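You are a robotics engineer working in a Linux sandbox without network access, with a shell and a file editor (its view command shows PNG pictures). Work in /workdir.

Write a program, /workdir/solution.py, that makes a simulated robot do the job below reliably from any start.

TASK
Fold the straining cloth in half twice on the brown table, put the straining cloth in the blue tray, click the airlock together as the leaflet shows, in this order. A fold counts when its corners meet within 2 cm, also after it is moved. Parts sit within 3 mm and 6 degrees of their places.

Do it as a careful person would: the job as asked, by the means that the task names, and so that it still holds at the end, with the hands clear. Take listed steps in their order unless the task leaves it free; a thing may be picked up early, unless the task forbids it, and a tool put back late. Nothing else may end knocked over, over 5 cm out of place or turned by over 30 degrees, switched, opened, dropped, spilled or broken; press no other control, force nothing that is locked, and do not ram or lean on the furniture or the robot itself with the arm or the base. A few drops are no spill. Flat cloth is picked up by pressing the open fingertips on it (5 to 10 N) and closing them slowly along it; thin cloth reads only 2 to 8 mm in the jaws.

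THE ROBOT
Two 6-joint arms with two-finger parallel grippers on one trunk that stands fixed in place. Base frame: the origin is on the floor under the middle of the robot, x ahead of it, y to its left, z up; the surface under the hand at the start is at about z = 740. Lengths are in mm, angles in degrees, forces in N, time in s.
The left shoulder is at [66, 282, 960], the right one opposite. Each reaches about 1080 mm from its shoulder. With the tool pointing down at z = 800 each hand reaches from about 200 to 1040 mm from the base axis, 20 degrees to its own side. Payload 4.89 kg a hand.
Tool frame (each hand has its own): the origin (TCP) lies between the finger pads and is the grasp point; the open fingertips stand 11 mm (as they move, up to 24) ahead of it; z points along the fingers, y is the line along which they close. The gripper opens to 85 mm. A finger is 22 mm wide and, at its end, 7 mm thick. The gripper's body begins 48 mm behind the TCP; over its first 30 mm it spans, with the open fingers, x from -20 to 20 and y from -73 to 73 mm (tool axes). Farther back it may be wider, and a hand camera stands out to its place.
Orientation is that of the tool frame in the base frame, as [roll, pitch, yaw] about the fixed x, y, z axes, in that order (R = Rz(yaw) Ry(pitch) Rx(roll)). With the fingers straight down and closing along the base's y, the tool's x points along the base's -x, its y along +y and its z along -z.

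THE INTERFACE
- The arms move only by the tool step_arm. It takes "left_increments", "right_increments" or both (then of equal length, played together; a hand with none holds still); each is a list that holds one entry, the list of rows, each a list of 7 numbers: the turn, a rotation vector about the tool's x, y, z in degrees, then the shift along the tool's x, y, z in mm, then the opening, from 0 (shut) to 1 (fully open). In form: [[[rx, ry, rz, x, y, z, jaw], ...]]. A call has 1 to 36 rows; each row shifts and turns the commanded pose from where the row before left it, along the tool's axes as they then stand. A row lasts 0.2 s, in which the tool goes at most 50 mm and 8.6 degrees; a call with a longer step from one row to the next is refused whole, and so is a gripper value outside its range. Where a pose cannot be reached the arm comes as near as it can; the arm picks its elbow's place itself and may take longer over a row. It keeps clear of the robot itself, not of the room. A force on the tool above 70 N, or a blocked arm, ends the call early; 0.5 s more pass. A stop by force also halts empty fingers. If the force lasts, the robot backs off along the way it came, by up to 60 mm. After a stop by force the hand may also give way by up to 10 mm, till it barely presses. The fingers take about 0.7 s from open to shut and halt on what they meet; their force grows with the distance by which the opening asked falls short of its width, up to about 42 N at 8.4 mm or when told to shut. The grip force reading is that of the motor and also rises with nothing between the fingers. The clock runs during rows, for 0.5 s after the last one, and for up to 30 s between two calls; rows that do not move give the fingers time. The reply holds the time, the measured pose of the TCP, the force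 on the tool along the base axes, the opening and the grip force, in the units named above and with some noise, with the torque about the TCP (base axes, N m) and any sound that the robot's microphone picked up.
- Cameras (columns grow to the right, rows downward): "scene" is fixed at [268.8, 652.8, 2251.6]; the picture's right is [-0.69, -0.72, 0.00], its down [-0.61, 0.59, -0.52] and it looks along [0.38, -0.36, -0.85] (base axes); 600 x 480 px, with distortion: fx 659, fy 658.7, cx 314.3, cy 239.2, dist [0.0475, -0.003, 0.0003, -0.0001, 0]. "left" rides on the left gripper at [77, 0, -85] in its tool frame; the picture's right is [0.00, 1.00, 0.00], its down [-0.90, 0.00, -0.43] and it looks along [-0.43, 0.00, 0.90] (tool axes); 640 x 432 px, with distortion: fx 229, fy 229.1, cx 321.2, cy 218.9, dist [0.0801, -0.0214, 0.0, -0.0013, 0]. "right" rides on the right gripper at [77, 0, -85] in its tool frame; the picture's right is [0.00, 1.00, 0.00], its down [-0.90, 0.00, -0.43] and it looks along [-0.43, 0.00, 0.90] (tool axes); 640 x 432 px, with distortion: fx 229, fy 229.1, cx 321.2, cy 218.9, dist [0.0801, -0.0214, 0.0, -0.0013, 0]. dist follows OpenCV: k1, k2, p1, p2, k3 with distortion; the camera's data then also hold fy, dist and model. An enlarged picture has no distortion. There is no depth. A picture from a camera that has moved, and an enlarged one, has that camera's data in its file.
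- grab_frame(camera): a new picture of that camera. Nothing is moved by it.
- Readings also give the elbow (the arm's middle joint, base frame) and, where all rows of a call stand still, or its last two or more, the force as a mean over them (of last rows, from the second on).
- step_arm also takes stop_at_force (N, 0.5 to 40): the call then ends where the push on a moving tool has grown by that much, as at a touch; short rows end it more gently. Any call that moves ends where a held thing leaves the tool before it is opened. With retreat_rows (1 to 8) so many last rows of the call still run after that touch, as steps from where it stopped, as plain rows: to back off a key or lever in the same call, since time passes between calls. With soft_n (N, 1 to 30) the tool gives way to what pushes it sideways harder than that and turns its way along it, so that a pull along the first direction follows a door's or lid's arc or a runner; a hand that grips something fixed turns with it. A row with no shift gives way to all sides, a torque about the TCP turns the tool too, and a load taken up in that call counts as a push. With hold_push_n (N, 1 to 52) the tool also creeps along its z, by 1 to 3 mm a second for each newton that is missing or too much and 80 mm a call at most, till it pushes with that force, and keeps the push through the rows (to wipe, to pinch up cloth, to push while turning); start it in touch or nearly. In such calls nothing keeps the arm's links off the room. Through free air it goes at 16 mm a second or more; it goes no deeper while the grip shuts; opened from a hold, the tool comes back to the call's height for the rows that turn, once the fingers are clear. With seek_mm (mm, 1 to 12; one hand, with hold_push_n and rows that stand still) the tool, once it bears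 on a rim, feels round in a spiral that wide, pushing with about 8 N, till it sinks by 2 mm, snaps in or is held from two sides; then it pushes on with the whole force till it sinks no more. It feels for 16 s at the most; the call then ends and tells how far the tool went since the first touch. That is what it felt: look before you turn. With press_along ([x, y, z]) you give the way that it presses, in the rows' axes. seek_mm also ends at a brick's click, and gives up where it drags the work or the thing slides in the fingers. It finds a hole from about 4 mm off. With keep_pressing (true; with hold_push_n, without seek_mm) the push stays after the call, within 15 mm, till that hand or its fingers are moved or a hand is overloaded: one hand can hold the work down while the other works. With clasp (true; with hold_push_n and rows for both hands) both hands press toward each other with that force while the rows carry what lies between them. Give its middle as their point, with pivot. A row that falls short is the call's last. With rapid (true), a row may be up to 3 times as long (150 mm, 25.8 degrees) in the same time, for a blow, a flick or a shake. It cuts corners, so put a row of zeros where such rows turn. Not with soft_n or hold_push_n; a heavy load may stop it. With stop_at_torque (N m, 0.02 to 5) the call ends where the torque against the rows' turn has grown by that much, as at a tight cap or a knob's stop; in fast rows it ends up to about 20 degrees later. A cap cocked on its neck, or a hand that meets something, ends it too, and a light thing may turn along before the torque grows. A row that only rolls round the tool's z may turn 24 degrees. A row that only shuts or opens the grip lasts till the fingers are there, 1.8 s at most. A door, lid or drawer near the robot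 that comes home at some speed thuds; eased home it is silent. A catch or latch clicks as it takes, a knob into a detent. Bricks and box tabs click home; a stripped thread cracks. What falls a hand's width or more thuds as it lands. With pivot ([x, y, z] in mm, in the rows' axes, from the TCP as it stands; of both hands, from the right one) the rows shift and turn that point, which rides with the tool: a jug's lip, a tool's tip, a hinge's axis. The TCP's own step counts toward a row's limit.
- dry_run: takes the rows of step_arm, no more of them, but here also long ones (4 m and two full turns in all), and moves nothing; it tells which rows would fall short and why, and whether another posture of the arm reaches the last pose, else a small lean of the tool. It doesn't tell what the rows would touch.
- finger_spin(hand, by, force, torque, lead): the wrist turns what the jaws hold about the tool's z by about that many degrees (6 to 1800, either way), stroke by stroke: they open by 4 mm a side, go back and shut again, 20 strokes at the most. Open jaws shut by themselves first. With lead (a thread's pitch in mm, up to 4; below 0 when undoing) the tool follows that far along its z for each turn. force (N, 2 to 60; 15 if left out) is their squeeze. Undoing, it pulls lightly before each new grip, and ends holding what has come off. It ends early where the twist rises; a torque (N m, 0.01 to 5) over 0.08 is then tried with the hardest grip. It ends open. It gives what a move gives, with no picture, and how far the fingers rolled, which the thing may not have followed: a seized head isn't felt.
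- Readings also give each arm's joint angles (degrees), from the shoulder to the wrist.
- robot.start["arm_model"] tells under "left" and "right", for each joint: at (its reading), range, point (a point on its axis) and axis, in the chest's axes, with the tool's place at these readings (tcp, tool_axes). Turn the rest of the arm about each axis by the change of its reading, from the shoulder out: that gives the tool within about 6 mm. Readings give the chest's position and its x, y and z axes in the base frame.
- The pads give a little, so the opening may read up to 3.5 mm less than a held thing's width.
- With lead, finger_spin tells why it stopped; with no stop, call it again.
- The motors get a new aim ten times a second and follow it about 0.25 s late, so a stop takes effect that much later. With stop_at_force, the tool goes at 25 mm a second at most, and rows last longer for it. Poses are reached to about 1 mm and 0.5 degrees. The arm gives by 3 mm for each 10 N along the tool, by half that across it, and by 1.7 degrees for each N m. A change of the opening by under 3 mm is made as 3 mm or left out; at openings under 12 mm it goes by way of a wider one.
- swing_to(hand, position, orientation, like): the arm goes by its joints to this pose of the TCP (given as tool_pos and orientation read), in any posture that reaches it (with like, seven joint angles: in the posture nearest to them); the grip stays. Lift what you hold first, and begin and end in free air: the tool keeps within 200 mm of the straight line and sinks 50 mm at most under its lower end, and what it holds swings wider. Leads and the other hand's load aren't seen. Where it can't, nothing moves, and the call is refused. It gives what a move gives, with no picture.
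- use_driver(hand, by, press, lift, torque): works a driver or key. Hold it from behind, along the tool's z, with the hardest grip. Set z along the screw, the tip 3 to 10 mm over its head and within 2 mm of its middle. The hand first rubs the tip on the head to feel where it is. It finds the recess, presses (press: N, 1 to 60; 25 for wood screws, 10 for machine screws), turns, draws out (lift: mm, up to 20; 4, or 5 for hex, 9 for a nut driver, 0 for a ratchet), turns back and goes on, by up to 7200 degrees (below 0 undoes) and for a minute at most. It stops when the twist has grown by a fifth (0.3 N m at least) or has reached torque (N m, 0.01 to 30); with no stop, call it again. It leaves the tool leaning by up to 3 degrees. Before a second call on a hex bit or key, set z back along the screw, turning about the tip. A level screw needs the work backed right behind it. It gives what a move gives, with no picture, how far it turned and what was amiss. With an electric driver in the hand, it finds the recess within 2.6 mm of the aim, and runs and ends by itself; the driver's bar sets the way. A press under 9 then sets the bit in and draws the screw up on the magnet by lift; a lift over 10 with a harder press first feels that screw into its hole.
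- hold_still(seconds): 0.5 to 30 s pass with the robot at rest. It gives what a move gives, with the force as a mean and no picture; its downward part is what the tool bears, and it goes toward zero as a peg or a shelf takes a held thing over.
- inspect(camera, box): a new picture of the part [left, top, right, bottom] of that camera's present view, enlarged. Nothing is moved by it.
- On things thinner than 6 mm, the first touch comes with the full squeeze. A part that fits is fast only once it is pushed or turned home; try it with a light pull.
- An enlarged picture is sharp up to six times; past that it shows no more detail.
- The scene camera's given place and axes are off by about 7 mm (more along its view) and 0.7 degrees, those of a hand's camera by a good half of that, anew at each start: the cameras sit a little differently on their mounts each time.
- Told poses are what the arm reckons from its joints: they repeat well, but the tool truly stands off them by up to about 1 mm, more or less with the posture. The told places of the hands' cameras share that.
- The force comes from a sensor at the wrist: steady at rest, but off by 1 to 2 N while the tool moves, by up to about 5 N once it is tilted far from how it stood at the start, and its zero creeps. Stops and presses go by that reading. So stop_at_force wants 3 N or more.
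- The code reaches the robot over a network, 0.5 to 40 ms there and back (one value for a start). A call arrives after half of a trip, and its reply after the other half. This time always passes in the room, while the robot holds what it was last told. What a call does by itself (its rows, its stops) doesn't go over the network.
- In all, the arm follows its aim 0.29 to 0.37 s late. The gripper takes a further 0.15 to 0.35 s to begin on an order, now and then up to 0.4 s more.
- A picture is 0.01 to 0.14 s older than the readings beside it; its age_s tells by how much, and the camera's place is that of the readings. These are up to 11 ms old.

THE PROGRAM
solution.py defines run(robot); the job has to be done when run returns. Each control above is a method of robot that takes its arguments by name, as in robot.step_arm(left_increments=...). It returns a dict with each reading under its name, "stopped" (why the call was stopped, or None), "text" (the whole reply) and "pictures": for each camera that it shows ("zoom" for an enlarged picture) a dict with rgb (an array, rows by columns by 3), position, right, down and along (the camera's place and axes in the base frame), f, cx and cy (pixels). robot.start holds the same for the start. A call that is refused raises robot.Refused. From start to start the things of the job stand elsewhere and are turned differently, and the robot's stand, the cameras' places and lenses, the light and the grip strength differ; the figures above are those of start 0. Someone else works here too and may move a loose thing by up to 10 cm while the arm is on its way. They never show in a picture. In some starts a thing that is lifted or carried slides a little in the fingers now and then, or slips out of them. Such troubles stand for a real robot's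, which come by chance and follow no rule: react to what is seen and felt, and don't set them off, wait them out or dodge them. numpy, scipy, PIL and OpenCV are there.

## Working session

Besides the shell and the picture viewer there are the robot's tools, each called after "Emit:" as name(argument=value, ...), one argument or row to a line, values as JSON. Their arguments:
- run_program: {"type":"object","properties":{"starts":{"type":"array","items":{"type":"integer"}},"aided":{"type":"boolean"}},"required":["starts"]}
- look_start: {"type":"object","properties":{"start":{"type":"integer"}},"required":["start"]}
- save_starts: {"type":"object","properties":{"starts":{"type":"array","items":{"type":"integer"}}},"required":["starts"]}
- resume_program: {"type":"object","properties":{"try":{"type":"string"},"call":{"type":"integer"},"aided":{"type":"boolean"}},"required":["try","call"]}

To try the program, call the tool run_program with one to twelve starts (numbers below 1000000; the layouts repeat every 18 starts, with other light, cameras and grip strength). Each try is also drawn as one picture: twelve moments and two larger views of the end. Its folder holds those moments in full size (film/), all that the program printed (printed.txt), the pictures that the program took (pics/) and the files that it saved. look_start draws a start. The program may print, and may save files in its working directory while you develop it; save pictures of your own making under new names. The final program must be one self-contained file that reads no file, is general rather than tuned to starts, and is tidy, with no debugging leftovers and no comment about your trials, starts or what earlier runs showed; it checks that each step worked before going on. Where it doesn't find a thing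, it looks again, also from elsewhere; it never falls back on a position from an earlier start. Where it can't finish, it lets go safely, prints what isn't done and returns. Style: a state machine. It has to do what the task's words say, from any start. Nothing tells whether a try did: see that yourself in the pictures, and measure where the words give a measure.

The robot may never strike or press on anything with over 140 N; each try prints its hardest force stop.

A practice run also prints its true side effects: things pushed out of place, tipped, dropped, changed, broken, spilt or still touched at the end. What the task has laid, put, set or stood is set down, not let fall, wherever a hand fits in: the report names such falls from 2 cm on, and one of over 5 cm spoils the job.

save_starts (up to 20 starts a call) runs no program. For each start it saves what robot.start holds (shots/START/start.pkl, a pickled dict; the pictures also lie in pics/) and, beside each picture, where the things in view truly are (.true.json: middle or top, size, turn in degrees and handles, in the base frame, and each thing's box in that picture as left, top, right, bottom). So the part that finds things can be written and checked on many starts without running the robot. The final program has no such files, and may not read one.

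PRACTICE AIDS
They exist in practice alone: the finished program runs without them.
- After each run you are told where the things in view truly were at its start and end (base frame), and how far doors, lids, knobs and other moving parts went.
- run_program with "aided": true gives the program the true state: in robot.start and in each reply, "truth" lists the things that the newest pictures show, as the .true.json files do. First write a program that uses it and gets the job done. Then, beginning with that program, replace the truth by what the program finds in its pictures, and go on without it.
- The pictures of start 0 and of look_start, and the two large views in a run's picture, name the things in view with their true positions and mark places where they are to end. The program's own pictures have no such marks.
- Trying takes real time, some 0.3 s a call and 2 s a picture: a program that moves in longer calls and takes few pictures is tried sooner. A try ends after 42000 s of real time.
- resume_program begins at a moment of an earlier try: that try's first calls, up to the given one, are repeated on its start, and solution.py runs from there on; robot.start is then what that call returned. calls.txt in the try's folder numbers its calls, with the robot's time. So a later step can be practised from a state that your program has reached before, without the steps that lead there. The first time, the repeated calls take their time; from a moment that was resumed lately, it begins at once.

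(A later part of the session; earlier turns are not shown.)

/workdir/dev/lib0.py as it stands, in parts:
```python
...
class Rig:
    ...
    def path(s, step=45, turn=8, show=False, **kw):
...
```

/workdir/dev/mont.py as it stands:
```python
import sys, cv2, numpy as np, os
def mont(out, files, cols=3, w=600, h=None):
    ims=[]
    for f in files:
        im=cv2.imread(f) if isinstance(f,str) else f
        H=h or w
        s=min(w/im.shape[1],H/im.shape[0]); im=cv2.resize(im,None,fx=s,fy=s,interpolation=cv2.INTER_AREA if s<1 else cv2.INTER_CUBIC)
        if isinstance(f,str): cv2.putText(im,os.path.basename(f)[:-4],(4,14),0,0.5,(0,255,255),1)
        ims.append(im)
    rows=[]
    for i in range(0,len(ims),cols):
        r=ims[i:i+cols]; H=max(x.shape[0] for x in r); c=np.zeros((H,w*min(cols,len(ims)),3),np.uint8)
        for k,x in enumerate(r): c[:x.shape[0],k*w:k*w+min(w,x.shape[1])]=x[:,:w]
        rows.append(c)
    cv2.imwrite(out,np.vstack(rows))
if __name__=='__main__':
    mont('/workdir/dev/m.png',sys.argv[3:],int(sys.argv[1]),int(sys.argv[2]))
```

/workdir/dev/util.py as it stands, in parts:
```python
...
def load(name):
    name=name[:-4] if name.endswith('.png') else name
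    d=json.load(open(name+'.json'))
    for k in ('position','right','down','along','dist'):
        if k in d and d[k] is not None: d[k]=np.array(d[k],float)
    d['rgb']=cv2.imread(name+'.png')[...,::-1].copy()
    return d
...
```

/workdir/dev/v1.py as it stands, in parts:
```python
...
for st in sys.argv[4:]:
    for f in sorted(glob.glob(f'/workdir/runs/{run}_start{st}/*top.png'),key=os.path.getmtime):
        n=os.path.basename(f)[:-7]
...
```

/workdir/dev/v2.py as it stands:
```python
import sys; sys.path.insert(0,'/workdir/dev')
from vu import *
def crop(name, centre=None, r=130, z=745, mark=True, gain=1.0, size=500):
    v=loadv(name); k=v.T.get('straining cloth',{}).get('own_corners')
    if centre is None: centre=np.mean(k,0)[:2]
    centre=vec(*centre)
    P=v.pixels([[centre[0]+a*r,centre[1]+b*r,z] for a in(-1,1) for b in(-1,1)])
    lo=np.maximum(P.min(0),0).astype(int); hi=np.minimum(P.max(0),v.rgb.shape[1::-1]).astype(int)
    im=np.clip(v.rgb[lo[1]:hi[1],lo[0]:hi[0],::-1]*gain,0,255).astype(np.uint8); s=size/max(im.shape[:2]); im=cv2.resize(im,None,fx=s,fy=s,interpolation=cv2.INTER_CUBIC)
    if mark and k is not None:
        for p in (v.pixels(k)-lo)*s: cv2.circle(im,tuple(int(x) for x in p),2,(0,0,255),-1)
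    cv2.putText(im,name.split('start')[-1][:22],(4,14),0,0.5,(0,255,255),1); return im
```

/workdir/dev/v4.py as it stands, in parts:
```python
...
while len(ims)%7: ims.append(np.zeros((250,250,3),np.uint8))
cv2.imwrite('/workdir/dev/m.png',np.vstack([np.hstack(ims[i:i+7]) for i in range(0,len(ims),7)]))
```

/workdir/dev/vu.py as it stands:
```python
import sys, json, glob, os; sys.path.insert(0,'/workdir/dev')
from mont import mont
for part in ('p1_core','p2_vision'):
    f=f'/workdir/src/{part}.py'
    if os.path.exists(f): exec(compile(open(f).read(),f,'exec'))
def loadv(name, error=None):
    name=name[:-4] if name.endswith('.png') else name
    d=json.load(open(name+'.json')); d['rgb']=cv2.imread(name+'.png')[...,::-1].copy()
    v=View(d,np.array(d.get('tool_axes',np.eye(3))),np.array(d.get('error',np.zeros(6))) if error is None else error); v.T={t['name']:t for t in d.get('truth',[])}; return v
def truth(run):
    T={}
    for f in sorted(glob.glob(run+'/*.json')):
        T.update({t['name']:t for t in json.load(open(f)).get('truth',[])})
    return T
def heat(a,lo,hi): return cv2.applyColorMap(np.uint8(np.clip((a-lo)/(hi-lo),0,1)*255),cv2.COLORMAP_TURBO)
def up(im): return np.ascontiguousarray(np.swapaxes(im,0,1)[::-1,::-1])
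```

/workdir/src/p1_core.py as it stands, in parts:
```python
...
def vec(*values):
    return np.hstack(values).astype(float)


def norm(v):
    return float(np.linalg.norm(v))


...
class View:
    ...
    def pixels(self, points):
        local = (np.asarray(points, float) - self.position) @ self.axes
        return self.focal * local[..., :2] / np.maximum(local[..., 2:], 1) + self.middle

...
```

Emit:
run_program(
  starts=[324,325,326,327,328,329,330,331,332,333,334,335],
  aided=true,
)

```text
start 324: the program ran to its end; ended at 776 s after 662 calls; force stops 0; side effects: none; picture: runs/020_start324/film.png
truly, at the start (base frame, mm): straining cloth middle [805.0, -14.0, 760.0], its own corners [[813.0, 72.0, 741.0], [895.0, 36.0, 754.0], [722.0, -89.0, 741.0], [772.0, 51.0, 749.0]], 26% lying open; brown table top [918.0, -25.0, 740.0], turned -90.0 degrees; tray top [795.0, -273.0, 744.0], turned -88.0 degrees; starter jar middle [919.0, 266.0, 804.0], turned -61.0 degrees; airlock bell middle [883.0, -92.0, 756.0], turned -7.0 degrees; airlock chamber middle [798.0, 217.0, 781.0], turned 5.0 degrees; airlock cap middle [969.0, -310.0, 748.0], turned 26.0 degrees; drying block middle [798.0, 217.0, 752.0], turned -85.0 degrees; blue tray middle [795.0, -273.0, 751.0], turned -88.0 degrees
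truly, at the end (base frame, mm): straining cloth middle [805.0, -14.0, 760.0], its own corners [[813.0, 72.0, 741.0], [895.0, 36.0, 754.0], [722.0, -89.0, 741.0], [772.0, 51.0, 749.0]], 26% lying open; brown table top [918.0, -25.0, 740.0], turned -90.0 degrees; tray top [797.0, -279.0, 744.0], turned -89.0 degrees; starter jar middle [919.0, 266.0, 804.0], turned -61.0 degrees; airlock bell middle [965.0, -136.0, 756.0], turned -119.0 degrees; airlock chamber middle [798.0, 217.0, 781.0], turned 5.0 degrees; airlock cap middle [969.0, -310.0, 748.0], turned 26.0 degrees; drying block middle [798.0, 217.0, 752.0], turned -85.0 degrees; blue tray middle [797.0, -279.0, 751.0], turned -89.0 degrees
park_parts: dropped
park_parts: the bell is not on the table
park_parts: the bell is not on the table
park_parts: the bell is not on the table
park_parts: the bell is not on the table
park_parts: the bell is not on the table
park_parts: the bell is not on the table
park_parts: the bell is not on the table
park_parts: the bell is not on the table
park_parts: the bell is not on the table
giving up: park_parts has been tried too often
not done: folding the cloth twice, laying it in the tray, clicking the airlock together
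DROP('park_parts', 'bell', 0.2) retu[214] rt=2139

start 325: the program ran to its end; ended at 470 s after 311 calls; force stops 0; side effects: none; picture: runs/020_start325/film.png
truly, at the start (base frame, mm): straining cloth middle [805.0, -14.0, 760.0], its own corners [[813.0, 72.0, 741.0], [895.0, 36.0, 754.0], [722.0, -89.0, 741.0], [772.0, 51.0, 749.0]], 26% lying open; brown table top [918.0, -25.0, 740.0], turned -90.0 degrees; tray top [732.0, -316.0, 744.0], turned -87.0 degrees; starter jar middle [867.0, 297.0, 804.0], turned -54.0 degrees; airlock bell middle [882.0, -201.0, 756.0], turned -2.0 degrees; airlock chamber middle [809.0, 147.0, 781.0], turned 20.0 degrees; airlock cap middle [969.0, -294.0, 748.0], turned -33.0 degrees; blue tray middle [732.0, -316.0, 751.0], turned -87.0 degrees; drying block middle [809.0, 147.0, 752.0], turned -70.0 degrees
truly, at the end (base frame, mm): straining cloth middle [739.0, -332.0, 765.0], its own corners [[729.0, -265.0, 745.0], [806.0, -367.0, 745.0], [673.0, -352.0, 745.0], [719.0, -277.0, 745.0]], 17% lying open; brown table top [918.0, -25.0, 740.0], turned -90.0 degrees; tray top [732.0, -315.0, 744.0], turned -86.0 degrees; starter jar middle [867.0, 297.0, 804.0], turned -54.0 degrees; airlock bell middle [866.0, 296.0, 906.0], turned -98.0 degrees; airlock chamber middle [867.0, 297.0, 886.0], turned 31.0 degrees; airlock cap middle [867.0, 297.0, 921.0], turned 13.0 degrees; blue tray middle [732.0, -315.0, 751.0], turned -86.0 degrees; drying block middle [809.0, 147.0, 752.0], turned -70.0 degrees
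hand_over: dropped
hand_over: the bell is not where it was
not done: folding the cloth twice, laying it in the tray
DROP('hand_over', 'bell', 0.8) retu[133] rt=1854

start 326: the program ran to its end; ended at 884 s after 696 calls; force stops 0; side effects: none; picture: runs/020_start326/film.png
truly, at the start (base frame, mm): straining cloth middle [805.0, -14.0, 760.0], its own corners [[813.0, 72.0, 741.0], [895.0, 36.0, 754.0], [722.0, -89.0, 741.0], [772.0, 51.0, 749.0]], 26% lying open; brown table top [918.0, -25.0, 740.0], turned -90.0 degrees; tray top [769.0, -320.0, 744.0], turned -83.0 degrees; starter jar middle [935.0, 277.0, 804.0], turned -71.0 degrees; airlock bell middle [957.0, -250.0, 756.0], turned 38.0 degrees; airlock chamber middle [742.0, 295.0, 781.0], turned -11.0 degrees; airlock cap middle [984.0, -310.0, 748.0], turned -1.0 degrees; blue tray middle [769.0, -320.0, 751.0], turned -83.0 degrees; drying block middle [742.0, 295.0, 752.0], turned -101.0 degrees
truly, at the end (base frame, mm): straining cloth middle [778.0, -327.0, 766.0], its own corners [[756.0, -302.0, 745.0], [849.0, -301.0, 745.0], [713.0, -346.0, 746.0], [721.0, -263.0, 746.0]], 21% lying open; brown table top [918.0, -25.0, 740.0], turned -90.0 degrees; tray top [769.0, -319.0, 744.0], turned -83.0 degrees; starter jar middle [935.0, 277.0, 804.0], turned -71.0 degrees; airlock bell middle [947.0, -549.0, 756.0], turned 22.0 degrees; airlock chamber middle [742.0, 295.0, 781.0], turned -11.0 degrees; airlock cap middle [767.0, -10.0, 748.0], turned 22.0 degrees; drying block middle [742.0, 295.0, 752.0], turned -101.0 degrees; blue tray middle [769.0, -319.0, 751.0], turned -83.0 degrees
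park_parts: the bell has slipped from the fingers
park_parts: the bell has slipped from the fingers
hand_over: the bell is not on the table
hand_over: the bell is not on the table
hand_over: the bell is not on the table
hand_over: the bell is not on the table
hand_over: the bell is not on the table
hand_over: the bell is not on the table
hand_over: the bell is not on the table
hand_over: the bell is not on the table
hand_over: the bell is not on the table
hand_over: the bell is not on the table
giving up: hand_over has been tried too often
not done: folding the cloth twice, laying it in the tray, clicking the airlock together
retu[143] rt=2724

start 327: the program ran to its end; ended at 273 s after 170 calls; force stops 0; side effects: none; picture: runs/020_start327/film.png
truly, at the start (base frame, mm): straining cloth middle [805.0, -14.0, 760.0], its own corners [[813.0, 72.0, 741.0], [895.0, 36.0, 754.0], [722.0, -89.0, 741.0], [772.0, 51.0, 749.0]], 26% lying open; brown table top [918.0, -25.0, 740.0], turned -90.0 degrees; tray top [736.0, -326.0, 744.0], turned -95.0 degrees; starter jar middle [934.0, 195.0, 804.0], turned -89.0 degrees; airlock bell middle [1020.0, -190.0, 756.0], turned -14.0 degrees; airlock chamber middle [663.0, 226.0, 781.0], turned 34.0 degrees; airlock cap middle [933.0, -301.0, 748.0], turned 9.0 degrees; drying block middle [663.0, 226.0, 752.0], turned -56.0 degrees; blue tray middle [736.0, -326.0, 751.0], turned -95.0 degrees
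truly, at the end (base frame, mm): straining cloth middle [741.0, -324.0, 765.0], its own corners [[689.0, -287.0, 745.0], [772.0, -317.0, 745.0], [676.0, -355.0, 745.0], [700.0, -280.0, 746.0]], 20% lying open; brown table top [918.0, -25.0, 740.0], turned -90.0 degrees; tray top [736.0, -326.0, 744.0], turned -95.0 degrees; starter jar middle [934.0, 195.0, 804.0], turned -89.0 degrees; airlock bell middle [698.0, -10.0, 756.0], turned 5.0 degrees; airlock chamber middle [723.0, -46.0, 757.0], turned -17.0 degrees; airlock cap middle [769.0, -9.0, 748.0], turned 31.0 degrees; blue tray middle [736.0, -326.0, 751.0], turned -95.0 degrees; drying block middle [663.0, 226.0, 752.0], turned -56.0 degrees; sticky notes middle [1173.0, -165.0, 745.0], turned -78.0 degrees; glasses case middle [1188.0, -15.0, 760.0], turned -94.0 degrees
{'name': 'airlock chamber', 'centre': [723.0, -46.0, 757.0], 'size': [33.0, 33.0, 69.0], 'yaw': -17.0, 'tilt': 90, 'foot_top_z': [737.0, 777.0]}
not done: folding the cloth twice, laying it in the tray, clicking the airlock together
retu[100] DROP('seat_part', 'chamber', 0.5) rt=1067

start 328: the program ran to its end; ended at 608 s after 384 calls; force stops 0; side effects: none; picture: runs/020_start328/film.png
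truly, at the start (base frame, mm): straining cloth middle [805.0, -14.0, 760.0], its own corners [[813.0, 72.0, 741.0], [895.0, 36.0, 754.0], [722.0, -89.0, 741.0], [772.0, 51.0, 749.0]], 26% lying open; brown table top [918.0, -25.0, 740.0], turned -90.0 degrees; tray top [791.0, -305.0, 744.0], turned -90.0 degrees; starter jar middle [933.0, 280.0, 804.0], turned -114.0 degrees; airlock bell middle [1075.0, -145.0, 756.0], turned -6.0 degrees; airlock chamber middle [729.0, 138.0, 781.0], turned 11.0 degrees; airlock cap middle [975.0, -296.0, 748.0], turned 13.0 degrees; drying block middle [729.0, 138.0, 752.0], turned -79.0 degrees; blue tray middle [791.0, -305.0, 751.0], turned -90.0 degrees
truly, at the end (base frame, mm): straining cloth middle [803.0, -304.0, 768.0], its own corners [[794.0, -225.0, 745.0], [825.0, -313.0, 744.0], [755.0, -312.0, 745.0], [772.0, -234.0, 767.0]], 21% lying open; brown table top [918.0, -25.0, 740.0], turned -90.0 degrees; tray top [791.0, -303.0, 744.0], turned -90.0 degrees; starter jar middle [933.0, 279.0, 804.0], turned -114.0 degrees; airlock bell middle [935.0, 278.0, 906.0], turned 51.0 degrees; airlock chamber middle [933.0, 279.0, 886.0], turned 22.0 degrees; airlock cap middle [933.0, 279.0, 921.0], turned 51.0 degrees; blue tray middle [791.0, -303.0, 751.0], turned -90.0 degrees; drying block middle [729.0, 138.0, 752.0], turned -79.0 degrees
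hand_over: the right hand stopped short of [768. -30. 781.]: stopped in row 19 (right hand): the held thing left the tool; the commanded pose is now the measured one
hand_over: the cap is not where it was
hand_over: dropped
not done: folding the cloth twice, laying it in the tray
DROP('park_parts', 'bell', 0.7) retu[97] rt=2353

start 329: the program ran to its end; ended at 583 s after 388 calls; force stops 0; side effects: none; picture: runs/020_start329/film.png
truly, at the start (base frame, mm): straining cloth middle [805.0, -14.0, 760.0], its own corners [[813.0, 72.0, 741.0], [895.0, 36.0, 754.0], [722.0, -89.0, 741.0], [772.0, 51.0, 749.0]], 26% lying open; brown table top [918.0, -25.0, 740.0], turned -90.0 degrees; tray top [759.0, -331.0, 744.0], turned -70.0 degrees; starter jar middle [856.0, 265.0, 804.0], turned -120.0 degrees; airlock bell middle [921.0, -99.0, 756.0], turned -39.0 degrees; airlock chamber middle [713.0, 221.0, 781.0], turned -25.0 degrees; airlock cap middle [963.0, -319.0, 748.0], turned -17.0 degrees; blue tray middle [759.0, -331.0, 751.0], turned -70.0 degrees; drying block middle [713.0, 221.0, 752.0], turned -115.0 degrees
truly, at the end (base frame, mm): straining cloth middle [776.0, -335.0, 767.0], its own corners [[759.0, -312.0, 751.0], [819.0, -312.0, 744.0], [729.0, -371.0, 746.0], [707.0, -283.0, 745.0]], 20% lying open; brown table top [918.0, -25.0, 740.0], turned -90.0 degrees; tray top [760.0, -330.0, 744.0], turned -70.0 degrees; starter jar middle [856.0, 265.0, 804.0], turned -120.0 degrees; airlock bell middle [855.0, 265.0, 906.0], turned -6.0 degrees; airlock chamber middle [856.0, 265.0, 886.0], turned -19.0 degrees; airlock cap middle [895.0, 194.0, 748.0], turned 13.0 degrees; drying block middle [713.0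, 221.0, 752.0], turned -115.0 degrees; blue tray middle [760.0, -330.0, 751.0], turned -70.0 degrees
take_part: the cap is not where it was
take_part: there is no room to take the cap
take_part: there is no room to take the cap
take_part: there is no room to take the cap
take_part: there is no room to take the cap
take_part: there is no room to take the cap
take_part: there is no room to take the cap
take_part: there is no room to take the cap
take_part: there is no room to take the cap
take_part: there is no room to take the cap
take_part: there is no room to take the cap
take_part: there is no room to take the cap
take_part: there is no room to take the cap
take_part: there is no room to take the cap
take_part: there is no room to take the cap
take_part: there is no room to take the cap
take_part: there is no room to take the cap
take_part: there is no room to take the cap
take_part: there is no room to take the cap
take_part: there is no room to take the cap
take_part: there is no room to take the cap
giving up: take_part has been tried too often
not done: folding the cloth twice, laying it in the tray, clicking the airlock together
retu[116] DROP('seat_part', 'cap', 0.7) rt=1971

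start 330: the program ran to its end; ended at 510 s after 317 calls; force stops 0; side effects: none; picture: runs/020_start330/film.png
truly, at the start (base frame, mm): straining cloth middle [805.0, -14.0, 760.0], its own corners [[813.0, 72.0, 741.0], [895.0, 36.0, 754.0], [722.0, -89.0, 741.0], [772.0, 51.0, 749.0]], 26% lying open; brown table top [918.0, -25.0, 740.0], turned -90.0 degrees; tray top [787.0, -336.0, 744.0], turned -88.0 degrees; starter jar middle [872.0, 275.0, 804.0], turned -109.0 degrees; airlock bell middle [1065.0, -206.0, 756.0], turned -4.0 degrees; airlock chamber middle [741.0, 232.0, 781.0], turned -19.0 degrees; airlock cap middle [949.0, -271.0, 748.0], turned -33.0 degrees; blue tray middle [787.0, -336.0, 751.0], turned -88.0 degrees; drying block middle [741.0, 232.0, 752.0], turned -109.0 degrees
truly, at the end (base frame, mm): straining cloth middle [806.0, -329.0, 763.0], its own corners [[831.0, -230.0, 745.0], [889.0, -359.0, 745.0], [742.0, -356.0, 745.0], [754.0, -288.0, 745.0]], 22% lying open; brown table top [918.0, -25.0, 740.0], turned -90.0 degrees; tray top [788.0, -333.0, 744.0], turned -88.0 degrees; starter jar middle [872.0, 275.0, 804.0], turned -109.0 degrees; airlock bell middle [871.0, 274.0, 906.0], turned 18.0 degrees; airlock chamber middle [872.0, 275.0, 886.0], turned -8.0 degrees; airlock cap middle [872.0, 275.0, 921.0], turned 8.0 degrees; drying block middle [741.0, 232.0, 752.0], turned -109.0 degrees; blue tray middle [788.0, -333.0, 751.0], turned -88.0 degrees
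park_parts: the cap has been moved
hand_over: dropped
not done: folding the cloth twice, laying it in the tray
DROP('hand_over', 'bell', 0.4) retu[154] rt=1968

start 331: the program ran to its end; ended at 533 s after 331 calls; force stops 0; side effects: none; picture: runs/020_start331/film.png
truly, at the start (base frame, mm): straining cloth middle [805.0, -14.0, 760.0], its own corners [[813.0, 72.0, 741.0], [895.0, 36.0, 754.0], [722.0, -89.0, 741.0], [772.0, 51.0, 749.0]], 26% lying open; brown table top [918.0, -25.0, 740.0], turned -90.0 degrees; tray top [791.0, -272.0, 744.0], turned -88.0 degrees; starter jar middle [855.0, 267.0, 804.0], turned -119.0 degrees; airlock bell middle [942.0, -174.0, 756.0], turned -34.0 degrees; airlock chamber middle [704.0, 136.0, 781.0], turned -25.0 degrees; airlock cap middle [1015.0, -297.0, 748.0], turned 11.0 degrees; drying block middle [704.0, 136.0, 752.0], turned -115.0 degrees; blue tray middle [791.0, -272.0, 751.0], turned -88.0 degrees
truly, at the end (base frame, mm): straining cloth middle [796.0, -265.0, 766.0], its own corners [[781.0, -250.0, 750.0], [862.0, -290.0, 746.0], [727.0, -289.0, 746.0], [759.0, -212.0, 746.0]], 19% lying open; brown table top [918.0, -25.0, 740.0], turned -90.0 degrees; tray top [790.0, -271.0, 744.0], turned -88.0 degrees; starter jar middle [855.0, 267.0, 804.0], turned -119.0 degrees; airlock bell middle [854.0, 268.0, 906.0], turned 50.0 degrees; airlock chamber middle [855.0, 267.0, 886.0], turned -12.0 degrees; airlock cap middle [855.0, 267.0, 921.0], turned 53.0 degrees; drying block middle [704.0, 136.0, 752.0], turned -115.0 degrees; blue tray middle [790.0, -271.0, 751.0], turned -88.0 degrees
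take_part: the bell is not where it was
not done: folding the cloth twice, laying it in the tray
retu[136] DROP('seat_part', 'bell', 1.0) rt=2044

start 332: the program ran to its end; ended at 320 s after 190 calls; force stops 0; side effects: none; picture: runs/020_start332/film.png
truly, at the start (base frame, mm): straining cloth middle [805.0, -14.0, 760.0], its own corners [[813.0, 72.0, 741.0], [895.0, 36.0, 754.0], [722.0, -89.0, 741.0], [772.0, 51.0, 749.0]], 26% lying open; brown table top [918.0, -25.0, 740.0], turned -90.0 degrees; tray top [784.0, -301.0, 744.0], turned -80.0 degrees; starter jar middle [892.0, 163.0, 804.0], turned -87.0 degrees; airlock bell middle [882.0, -95.0, 756.0], turned 16.0 degrees; airlock chamber middle [689.0, 148.0, 781.0], turned -13.0 degrees; airlock cap middle [1002.0, -282.0, 748.0], turned -22.0 degrees; drying block middle [689.0, 148.0, 752.0], turned -103.0 degrees; blue tray middle [784.0, -301.0, 751.0], turned -80.0 degrees
truly, at the end (base frame, mm): straining cloth middle [804.0, -303.0, 766.0], its own corners [[778.0, -238.0, 750.0], [874.0, -324.0, 745.0], [730.0, -375.0, 767.0], [724.0, -223.0, 745.0]], 24% lying open; brown table top [918.0, -25.0, 740.0], turned -90.0 degrees; tray top [786.0, -301.0, 744.0], turned -80.0 degrees; starter jar middle [892.0, 163.0, 804.0], turned -87.0 degrees; airlock bell middle [698.0, -34.0, 756.0], turned 31.0 degrees; airlock chamber middle [745.0, 214.0, 757.0], turned -82.0 degrees; airlock cap middle [766.0, -34.0, 748.0], turned -2.0 degrees; drying block middle [689.0, 148.0, 752.0], turned -103.0 degrees; airlock leaflet middle [1077.0, 313.0, 873.0], turned -91.0 degrees; blue tray middle [786.0, -301.0, 751.0], turned -80.0 degrees
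{'name': 'airlock chamber', 'centre': [745.0, 214.0, 757.0], 'size': [33.0, 33.0, 69.0], 'yaw': -82.0, 'tilt': 90, 'foot_top_z': [734.0, 780.0]}
not done: folding the cloth twice, laying it in the tray, clicking the airlock together
retu[180] DROP('seat_part', 'chamber', 1.0) rt=1373

start 333: the program ran to its end; ended at 1229 s after 929 calls; force stops 0; side effects: none; picture: runs/020_start333/film.png
truly, at the start (base frame, mm): straining cloth middle [805.0, -14.0, 760.0], its own corners [[813.0, 72.0, 741.0], [895.0, 36.0, 754.0], [722.0, -89.0, 741.0], [772.0, 51.0, 749.0]], 26% lying open; tray top [773.0, -298.0, 744.0], turned -88.0 degrees; starter jar middle [731.0, 147.0, 804.0], turned -88.0 degrees; airlock bell middle [1077.0, -153.0, 756.0], turned -16.0 degrees; airlock chamber middle [759.0, 258.0, 781.0], turned -32.0 degrees; airlock cap middle [954.0, -271.0, 748.0], turned 17.0 degrees; drying block middle [759.0, 258.0, 752.0], turned -122.0 degrees; blue tray middle [773.0, -298.0, 751.0], turned -88.0 degrees
truly, at the end (base frame, mm): straining cloth middle [767.0, -312.0, 764.0], its own corners [[731.0, -276.0, 745.0], [806.0, -325.0, 745.0], [707.0, -328.0, 745.0], [713.0, -239.0, 745.0]], 20% lying open; brown table top [918.0, -25.0, 740.0], turned -90.0 degrees; tray top [773.0, -299.0, 744.0], turned -88.0 degrees; starter jar middle [731.0, 147.0, 804.0], turned -88.0 degrees; airlock bell middle [701.0, -63.0, 756.0], turned -169.0 degrees; airlock chamber middle [731.0, 147.0, 886.0], turned 18.0 degrees; airlock cap middle [767.0, -50.0, 748.0], turned 37.0 degrees; drying block middle [759.0, 258.0, 752.0], turned -122.0 degrees; blue tray middle [773.0, -299.0, 751.0], turned -88.0 degrees; airlock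 leaflet middle [1013.0, 278.0, 873.0], turned -89.0 degrees
park_parts: the cap has been moved
hand_over: dropped
hand_over: the bell has slipped from the fingers
hand_over: the bell is not on the table
take_part: the bell is not on the table
take_part: the bell is not on the table
take_part: the bell is not on the table
take_part: the bell is not on the table
take_part: the bell is not on the table
take_part: the bell is not on the table
take_part: the bell is not on the table
take_part: the bell is not on the table
take_part: the bell is not on the table
take_part: the bell is not on the table
giving up: press_part has been tried too often
not done: folding the cloth twice, laying it in the tray, clicking the airlock together
DROP('hand_over', 'bell', 0.05) retu[126] rt=3939

start 334: the program ran to its end; ended at 576 s after 375 calls; force stops 0; side effects: none; picture: runs/020_start334/film.png
truly, at the start (base frame, mm): straining cloth middle [805.0, -14.0, 760.0], its own corners [[813.0, 72.0, 741.0], [895.0, 36.0, 754.0], [722.0, -89.0, 741.0], [772.0, 51.0, 749.0]], 26% lying open; brown table top [918.0, -25.0, 740.0], turned -90.0 degrees; tray top [763.0, -295.0, 744.0], turned -85.0 degrees; starter jar middle [947.0, 258.0, 804.0], turned -92.0 degrees; airlock bell middle [917.0, -112.0, 756.0], turned -14.0 degrees; airlock chamber middle [781.0, 160.0, 781.0], turned -10.0 degrees; airlock cap middle [993.0, -290.0, 748.0], turned 31.0 degrees; blue tray middle [763.0, -295.0, 751.0], turned -85.0 degrees
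truly, at the end (base frame, mm): straining cloth middle [774.0, -280.0, 765.0], its own corners [[792.0, -220.0, 745.0], [786.0, -305.0, 745.0], [717.0, -353.0, 745.0], [724.0, -232.0, 745.0]], 18% lying open; brown table top [918.0, -25.0, 740.0], turned -90.0 degrees; tray top [764.0, -296.0, 744.0], turned -85.0 degrees; starter jar middle [947.0, 258.0, 804.0], turned -92.0 degrees; airlock bell middle [946.0, 258.0, 906.0], turned 18.0 degrees; airlock chamber middle [947.0, 258.0, 886.0], turned -1.0 degrees; airlock cap middle [947.0, 258.0, 921.0], turned 84.0 degrees; blue tray middle [764.0, -296.0, 751.0], turned -85.0 degrees; drying block middle [781.0, 160.0, 752.0], turned -100.0 degrees
take_part: the bell has been moved
take_part: the bell is not where it was
not done: folding the cloth twice, laying it in the tray
retu[152] DROP('seat_part', 'bell', 0.85) rt=2173

start 335: the program ran to its end; ended at 335 s after 207 calls; force stops 0; side effects: none; picture: runs/020_start335/film.png
truly, at the start (base frame, mm): straining cloth middle [805.0, -14.0, 760.0], its own corners [[813.0, 72.0, 741.0], [895.0, 36.0, 754.0], [722.0, -89.0, 741.0], [772.0, 51.0, 749.0]], 26% lying open; brown table top [918.0, -25.0, 740.0], turned -90.0 degrees; tray top [742.0, -301.0, 744.0], turned -90.0 degrees; starter jar middle [902.0, 295.0, 804.0], turned -106.0 degrees; airlock bell middle [917.0, -167.0, 756.0], turned -1.0 degrees; airlock chamber middle [730.0, 199.0, 781.0], turned -35.0 degrees; airlock cap middle [1013.0, -307.0, 748.0], turned 6.0 degrees; blue tray middle [742.0, -301.0, 751.0], turned -90.0 degrees; drying block middle [730.0, 199.0, 752.0], turned -125.0 degrees
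truly, at the end (base frame, mm): straining cloth middle [753.0, -315.0, 766.0], its own corners [[748.0, -283.0, 745.0], [817.0, -324.0, 750.0], [703.0, -309.0, 745.0], [725.0, -240.0, 781.0]], 19% lying open; brown table top [918.0, -25.0, 740.0], turned -90.0 degrees; tray top [741.0, -301.0, 744.0], turned -90.0 degrees; starter jar middle [902.0, 295.0, 804.0], turned -106.0 degrees; airlock bell middle [697.0, -10.0, 756.0], turned 33.0 degrees; airlock chamber middle [818.0, 292.0, 757.0], turned -35.0 degrees; airlock cap middle [768.0, -10.0, 748.0], turned 22.0 degrees; airlock leaflet middle [1107.0, 306.0, 873.0], turned -89.0 degrees; drying block middle [730.0, 199.0, 752.0], turned -125.0 degrees; blue tray middle [741.0, -301.0, 751.0], turned -90.0 degrees
hand_over: the cap has been moved
{'name': 'airlock chamber', 'centre': [818.0, 292.0, 757.0], 'size': [33.0, 33.0, 69.0], 'yaw': -35.0, 'tilt': 90, 'foot_top_z': [737.0, 778.0]}
not done: folding the cloth twice, laying it in the tray, clicking the airlock together
retu[129] DROP('seat_part', 'chamber', 0.15) rt=1273
```

```bash
cd /workdir && for s in 324 326 333; do echo "=== $s"; grep -n -E "TROUBLE|heard|^== |lie|plan_grip|take |set_down" runs/020_start$s/log.txt | cut -c1-190 | head -34; python3 -c "
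import sys; sys.path.insert(0,'dev')
from vu import *
print(truth('runs/020_start$s')['airlock bell'])"; done
```

```text
=== 324
1:== survey c0 rt0 t0 l(580,222,1039.6) w85.1 r(610,-324,1050.7) w85.1
24:== shift_tray c50 rt180 t68
32:== park_parts c62 rt241 t92
37:  locate bell lie [883.4, -92.3] None true [[883.0, -92.0, 756.0], 0] t105 r(837,-153,881.5) w16.1
38:  plan_grip yaw 22 lean 0 jaw 20.0 t105
43:  take  t117 r(883,-92,791.5) w20.7
46:  TROUBLE Trouble('dropped') t123
49:== park_parts c83 rt334 t128 r(640,-400,989.3) w19.6
75:  TROUBLE Lost('the bell is not on the table') t198 l(920,212,939.9) w85.1 r(639,-399,990.3) w19.6
78:== park_parts c151 rt548 t202 l(640,330,990.2) w85.1
104:  TROUBLE Lost('the bell is not on the table') t271 l(920,211,939.9) w85.1
107:== park_parts c218 rt770 t276 l(640,330,990.9) w85.1 r(640,-401,989.9) w19.6
133:  TROUBLE Lost('the bell is not on the table') t344 l(920,213,939.9) w85.1 r(639,-399,990.3) w19.6
136:== park_parts c285 rt971 t348 l(640,329,990.1) w85.1
156:  TROUBLE Lost('the bell is not on the table') t405 l(820,339,1060.9) w85.1
159:== park_parts c338 rt1143 t409 l(640,331,990.3) w85.1 r(640,-400,990.8) w19.6
179:  TROUBLE Lost('the bell is not on the table') t464 l(820,340,1061.4) w85.1
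182:== park_parts c391 rt1306 t468 l(640,329,989.5) w85.1
208:  TROUBLE Lost('the bell is not on the table') t536 l(920,212,940.4) w85.1
211:== park_parts c458 rt1519 t540 l(640,330,989.4) w85.1
237:  TROUBLE Lost('the bell is not on the table') t610 l(920,211,940.0) w85.1
240:== park_parts c525 rt1736 t614 l(640,331,989.5) w85.1
260:  TROUBLE Lost('the bell is not on the table') t670 l(820,340,1059.9) w85.1 r(640,-400,989.0) w19.6
263:== park_parts c578 rt1886 t674 l(640,331,989.5) w85.1
289:  TROUBLE Lost('the bell is not on the table') t742 l(919,212,940.3) w85.1
294:== return_tray c647 rt2071 t748
{'name': 'airlock bell', 'centre': [965.0, -136.0, 756.0], 'size': [20.0, 20.0, 32.0], 'yaw': -119.0, 'tilt': 180, 'foot_top_z': [740.0, 772.0]}
=== 326
1:== survey c0 rt0 t0 l(534,169,1062.7) w85.2 r(536,-266,1054.5) w85.2
24:== shift_tray c50 rt184 t69
32:== park_parts c62 rt245 t93
37:  locate bell lie [956.3, -249.1] None true [[957.0, -250.0, 756.0], 0] t105 r(899,-300,880.6) w16.1
38:  plan_grip yaw 11 lean 2 jaw 20.0 t105
44:  take  t118 r(956,-250,792.3) w9.6
45:  TROUBLE Trouble('the bell has slipped from the fingers') t121 r(905,-555,792.2) w14.9
48:== park_parts c81 rt333 t127 r(641,-399,990.3) w20.1
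55:  locate bell lie [999.2, -251.1] -5 true [[1000.0, -251.0, 750.0], 90] t144 r(937,-301,880.8) w20.1
65:  plan_grip yaw -5 lean 12 jaw 20.0 t145
70:  take  t157 r(1001,-251,784.8) w20.5
72:  TROUBLE Trouble('the bell has slipped from the fingers') t161 r(904,-557,785.0) w14.3
75:== park_parts c107 rt455 t168 r(640,-400,989.4) w20.5
76:== assess_cloth c107 rt455 t168
94:== hand_over c131 rt915 t221
98:  locate cap lie [984.5, -309.9] None true [[984.0, -310.0, 748.0], 0] t227
99:  plan_grip yaw 7 lean 6 jaw 39.0 t227
104:  take  t236 r(986,-309,782.7) w39.7
107:  set_down  t246 r(768,-9,786.6) w55.5
127:  TROUBLE Lost('the bell is not on the table') t302 l(819,340,1058.9) w85.2 r(639,-400,989.1) w55.5
130:== hand_over c201 rt1174 t306 l(640,331,990.4) w85.2
150:  TROUBLE Lost('the bell is not on the table') t363 l(820,340,1059.5) w85.2 r(640,-400,991.5) w55.5
153:== hand_over c254 rt1343 t367 l(640,329,990.4) w85.2 r(640,-399,989.6) w55.5
173:  TROUBLE Lost('the bell is not on the table') t424 l(820,340,1059.8) w85.2 r(640,-401,991.1) w55.5
176:== hand_over c307 rt1523 t429 l(639,331,990.9) w85.2
196:  TROUBLE Lost('the bell is not on the table') t485 l(821,340,1060.2) w85.2 r(640,-400,989.9) w55.5
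199:== hand_over c360 rt1709 t490 l(640,331,990.2) w85.2
219:  TROUBLE Lost('the bell is not on the table') t548 l(820,340,1061.0) w85.2
222:== hand_over c414 rt1870 t552 l(640,330,990.5) w85.2
242:  TROUBLE Lost('the bell is not on the table') t609 l(821,340,1060.5) w85.2
245:== hand_over c467 rt2020 t613 l(640,330,989.3) w85.2
265:  TROUBLE Lost('the bell is not on the table') t670 l(820,340,1060.2) w85.2 r(640,-402,991.8) w55.5
268:== hand_over c520 rt2168 t674 l(639,330,990.7) w85.2 r(640,-399,989.7) w55.5
288:  TROUBLE Lost('the bell is not on the table') t731 l(820,339,1060.8) w85.2
{'name': 'airlock bell', 'centre': [947.0, -549.0, 756.0], 'size': [20.0, 20.0, 32.0], 'yaw': 22.0, 'tilt': 180, 'foot_top_z': [740.0, 772.0]}
=== 333
1:== survey c0 rt0 t0 l(585,274,1091.4) w85.1 r(583,-277,1108.4) w85.1
24:== shift_tray c50 rt187 t68
32:== park_parts c62 rt256 t92
36:  locate cap lie [953.6, -270.8] None true [[954.0, -271.0, 748.0], 0] t98
37:  plan_grip yaw 9 lean 0 jaw 39.0 t98
40:  TROUBLE Trouble('the cap has been moved') t101 r(954,-271,767.8) w60.8
43:== park_parts c74 rt292 t106 r(641,-400,990.8) w60.8
53:  locate cap lie [884.7, -326.2] None true [[885.0, -326.0, 748.0], 0] t128
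54:  plan_grip yaw 6 lean 0 jaw 39.0 t128
59:  take  t138 r(884,-326,780.3) w39.6
62:  set_down  t146 r(905,-555,786.2) w54.7
63:== assess_cloth c106 rt406 t146
81:== hand_over c130 rt865 t199
85:  locate cap lie [905.4, -554.5] None true [[906.0, -554.0, 748.0], 0] t206
86:  plan_grip yaw -9 lean 0 jaw 39.0 t206
91:  take  t215 r(905,-554,780.5) w39.6
94:  set_down  t226 r(767,-50,786.1) w54.7
99:  locate bell lie [1075.0, -152.8] None true [[1077.0, -153.0, 756.0], 0] t239 r(972,-219,881.7) w54.7
100:  plan_grip yaw 15 lean 40 jaw 20.0 t239
105:  take  t251 r(1082,-151,798.9) w20.3
108:  TROUBLE Trouble('dropped') t257
111:== hand_over c168 rt1059 t263 r(639,-399,990.9) w20.3
118:  locate bell lie [1060.3, -120.2] 61 true [[1061.0, -120.0, 750.0], 90] t280 r(968,-188,881.0) w20.3
128:  plan_grip None t281
138:  locate bell lie [1071.8, -112.0] 47 true [[1073.0, -112.0, 750.0], 90] t314 r(971,-184,881.1) w46.4
148:  plan_grip None t315
156:  locate bell lie [1004.1, -131.3] 25 true [[1005.0, -131.0, 750.0], 90] t344 r(927,-195,881.0) w46.1
166:  plan_grip yaw 25 lean 20 jaw 20.0 t346
171:  take  t357 r(1008,-130,787.2) w20.3
173:  TROUBLE Trouble('the bell has slipped from the fingers') t362 r(697,-54,786.3) w14.0
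176:== hand_over c227 rt1436 t368 r(640,-400,989.6) w20.0
198:  TROUBLE Lost('the bell is not on the table') t431 l(820,340,1060.6) w85.1
201:== hand_over c286 rt1644 t435 l(640,330,990.4) w85.1
202:== return_tray c286 rt1644 t435
{'name': 'airlock bell', 'centre': [701.0, -63.0, 756.0], 'size': [20.0, 20.0, 32.0], 'yaw': -169.0, 'tilt': 180, 'foot_top_z': [740.0, 772.0]}
```

```bash
cd /workdir && cat > dev/v3.py <<'E'
import sys; sys.path.insert(0,'/workdir/dev')
from v2 import *
ims=[]; name=sys.argv[1]; R=int(sys.argv[2])
for run in sys.argv[3:]:
    fs=sorted(glob.glob(f'/workdir/runs/{run}/[0-9]*.png')); got=[]; last=vec(*truth(f'/workdir/runs/{run}')[name]['centre'])
    for f in fs:
        d=json.load(open(f[:-4]+'.json')); t={t['name']:t for t in d['truth']}.get(name)
        if not t or norm(vec(*t['centre'])-last)>6: continue
        v=loadv(f); c=vec(*t['centre']); p=v.pixels(c)
        if not (25<p[0]<v.rgb.shape[1]-25 and 25<p[1]<v.rgb.shape[0]-25): continue
        d=c-v.position; scale=v.focal/norm(d)
        key=(round(scale,0), round(np.degrees(np.arctan2(norm(d[:2]),-d[2]))/12))
        if key in [g[0] for g in got]: continue
        got.append((key,f,c,scale,d))
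    for key,f,c,scale,d in sorted(got,key=lambda g:-g[3])[:6]:
        im=crop(f,c[:2],R,c[2],False,1.2,260); im=cv2.copyMakeBorder(im,0,260-im.shape[0],0,260-im.shape[1],0)
        cv2.putText(im,f'{scale:.1f}px/mm obl{np.degrees(np.arctan2(norm(d[:2]),-d[2])):.0f}',(4,250),0,0.5,(0,255,255),1); ims.append(im)
    while len(ims)%6: ims.append(np.zeros((260,260,3),np.uint8))
cv2.imwrite('/workdir/dev/m.png',np.vstack([np.hstack(ims[i:i+6]) for i in range(0,len(ims),6)]))
E
python3 dev/v3.py 'airlock bell' 32 020_start324 020_start326 020_start333
```

```text
(no output)
```

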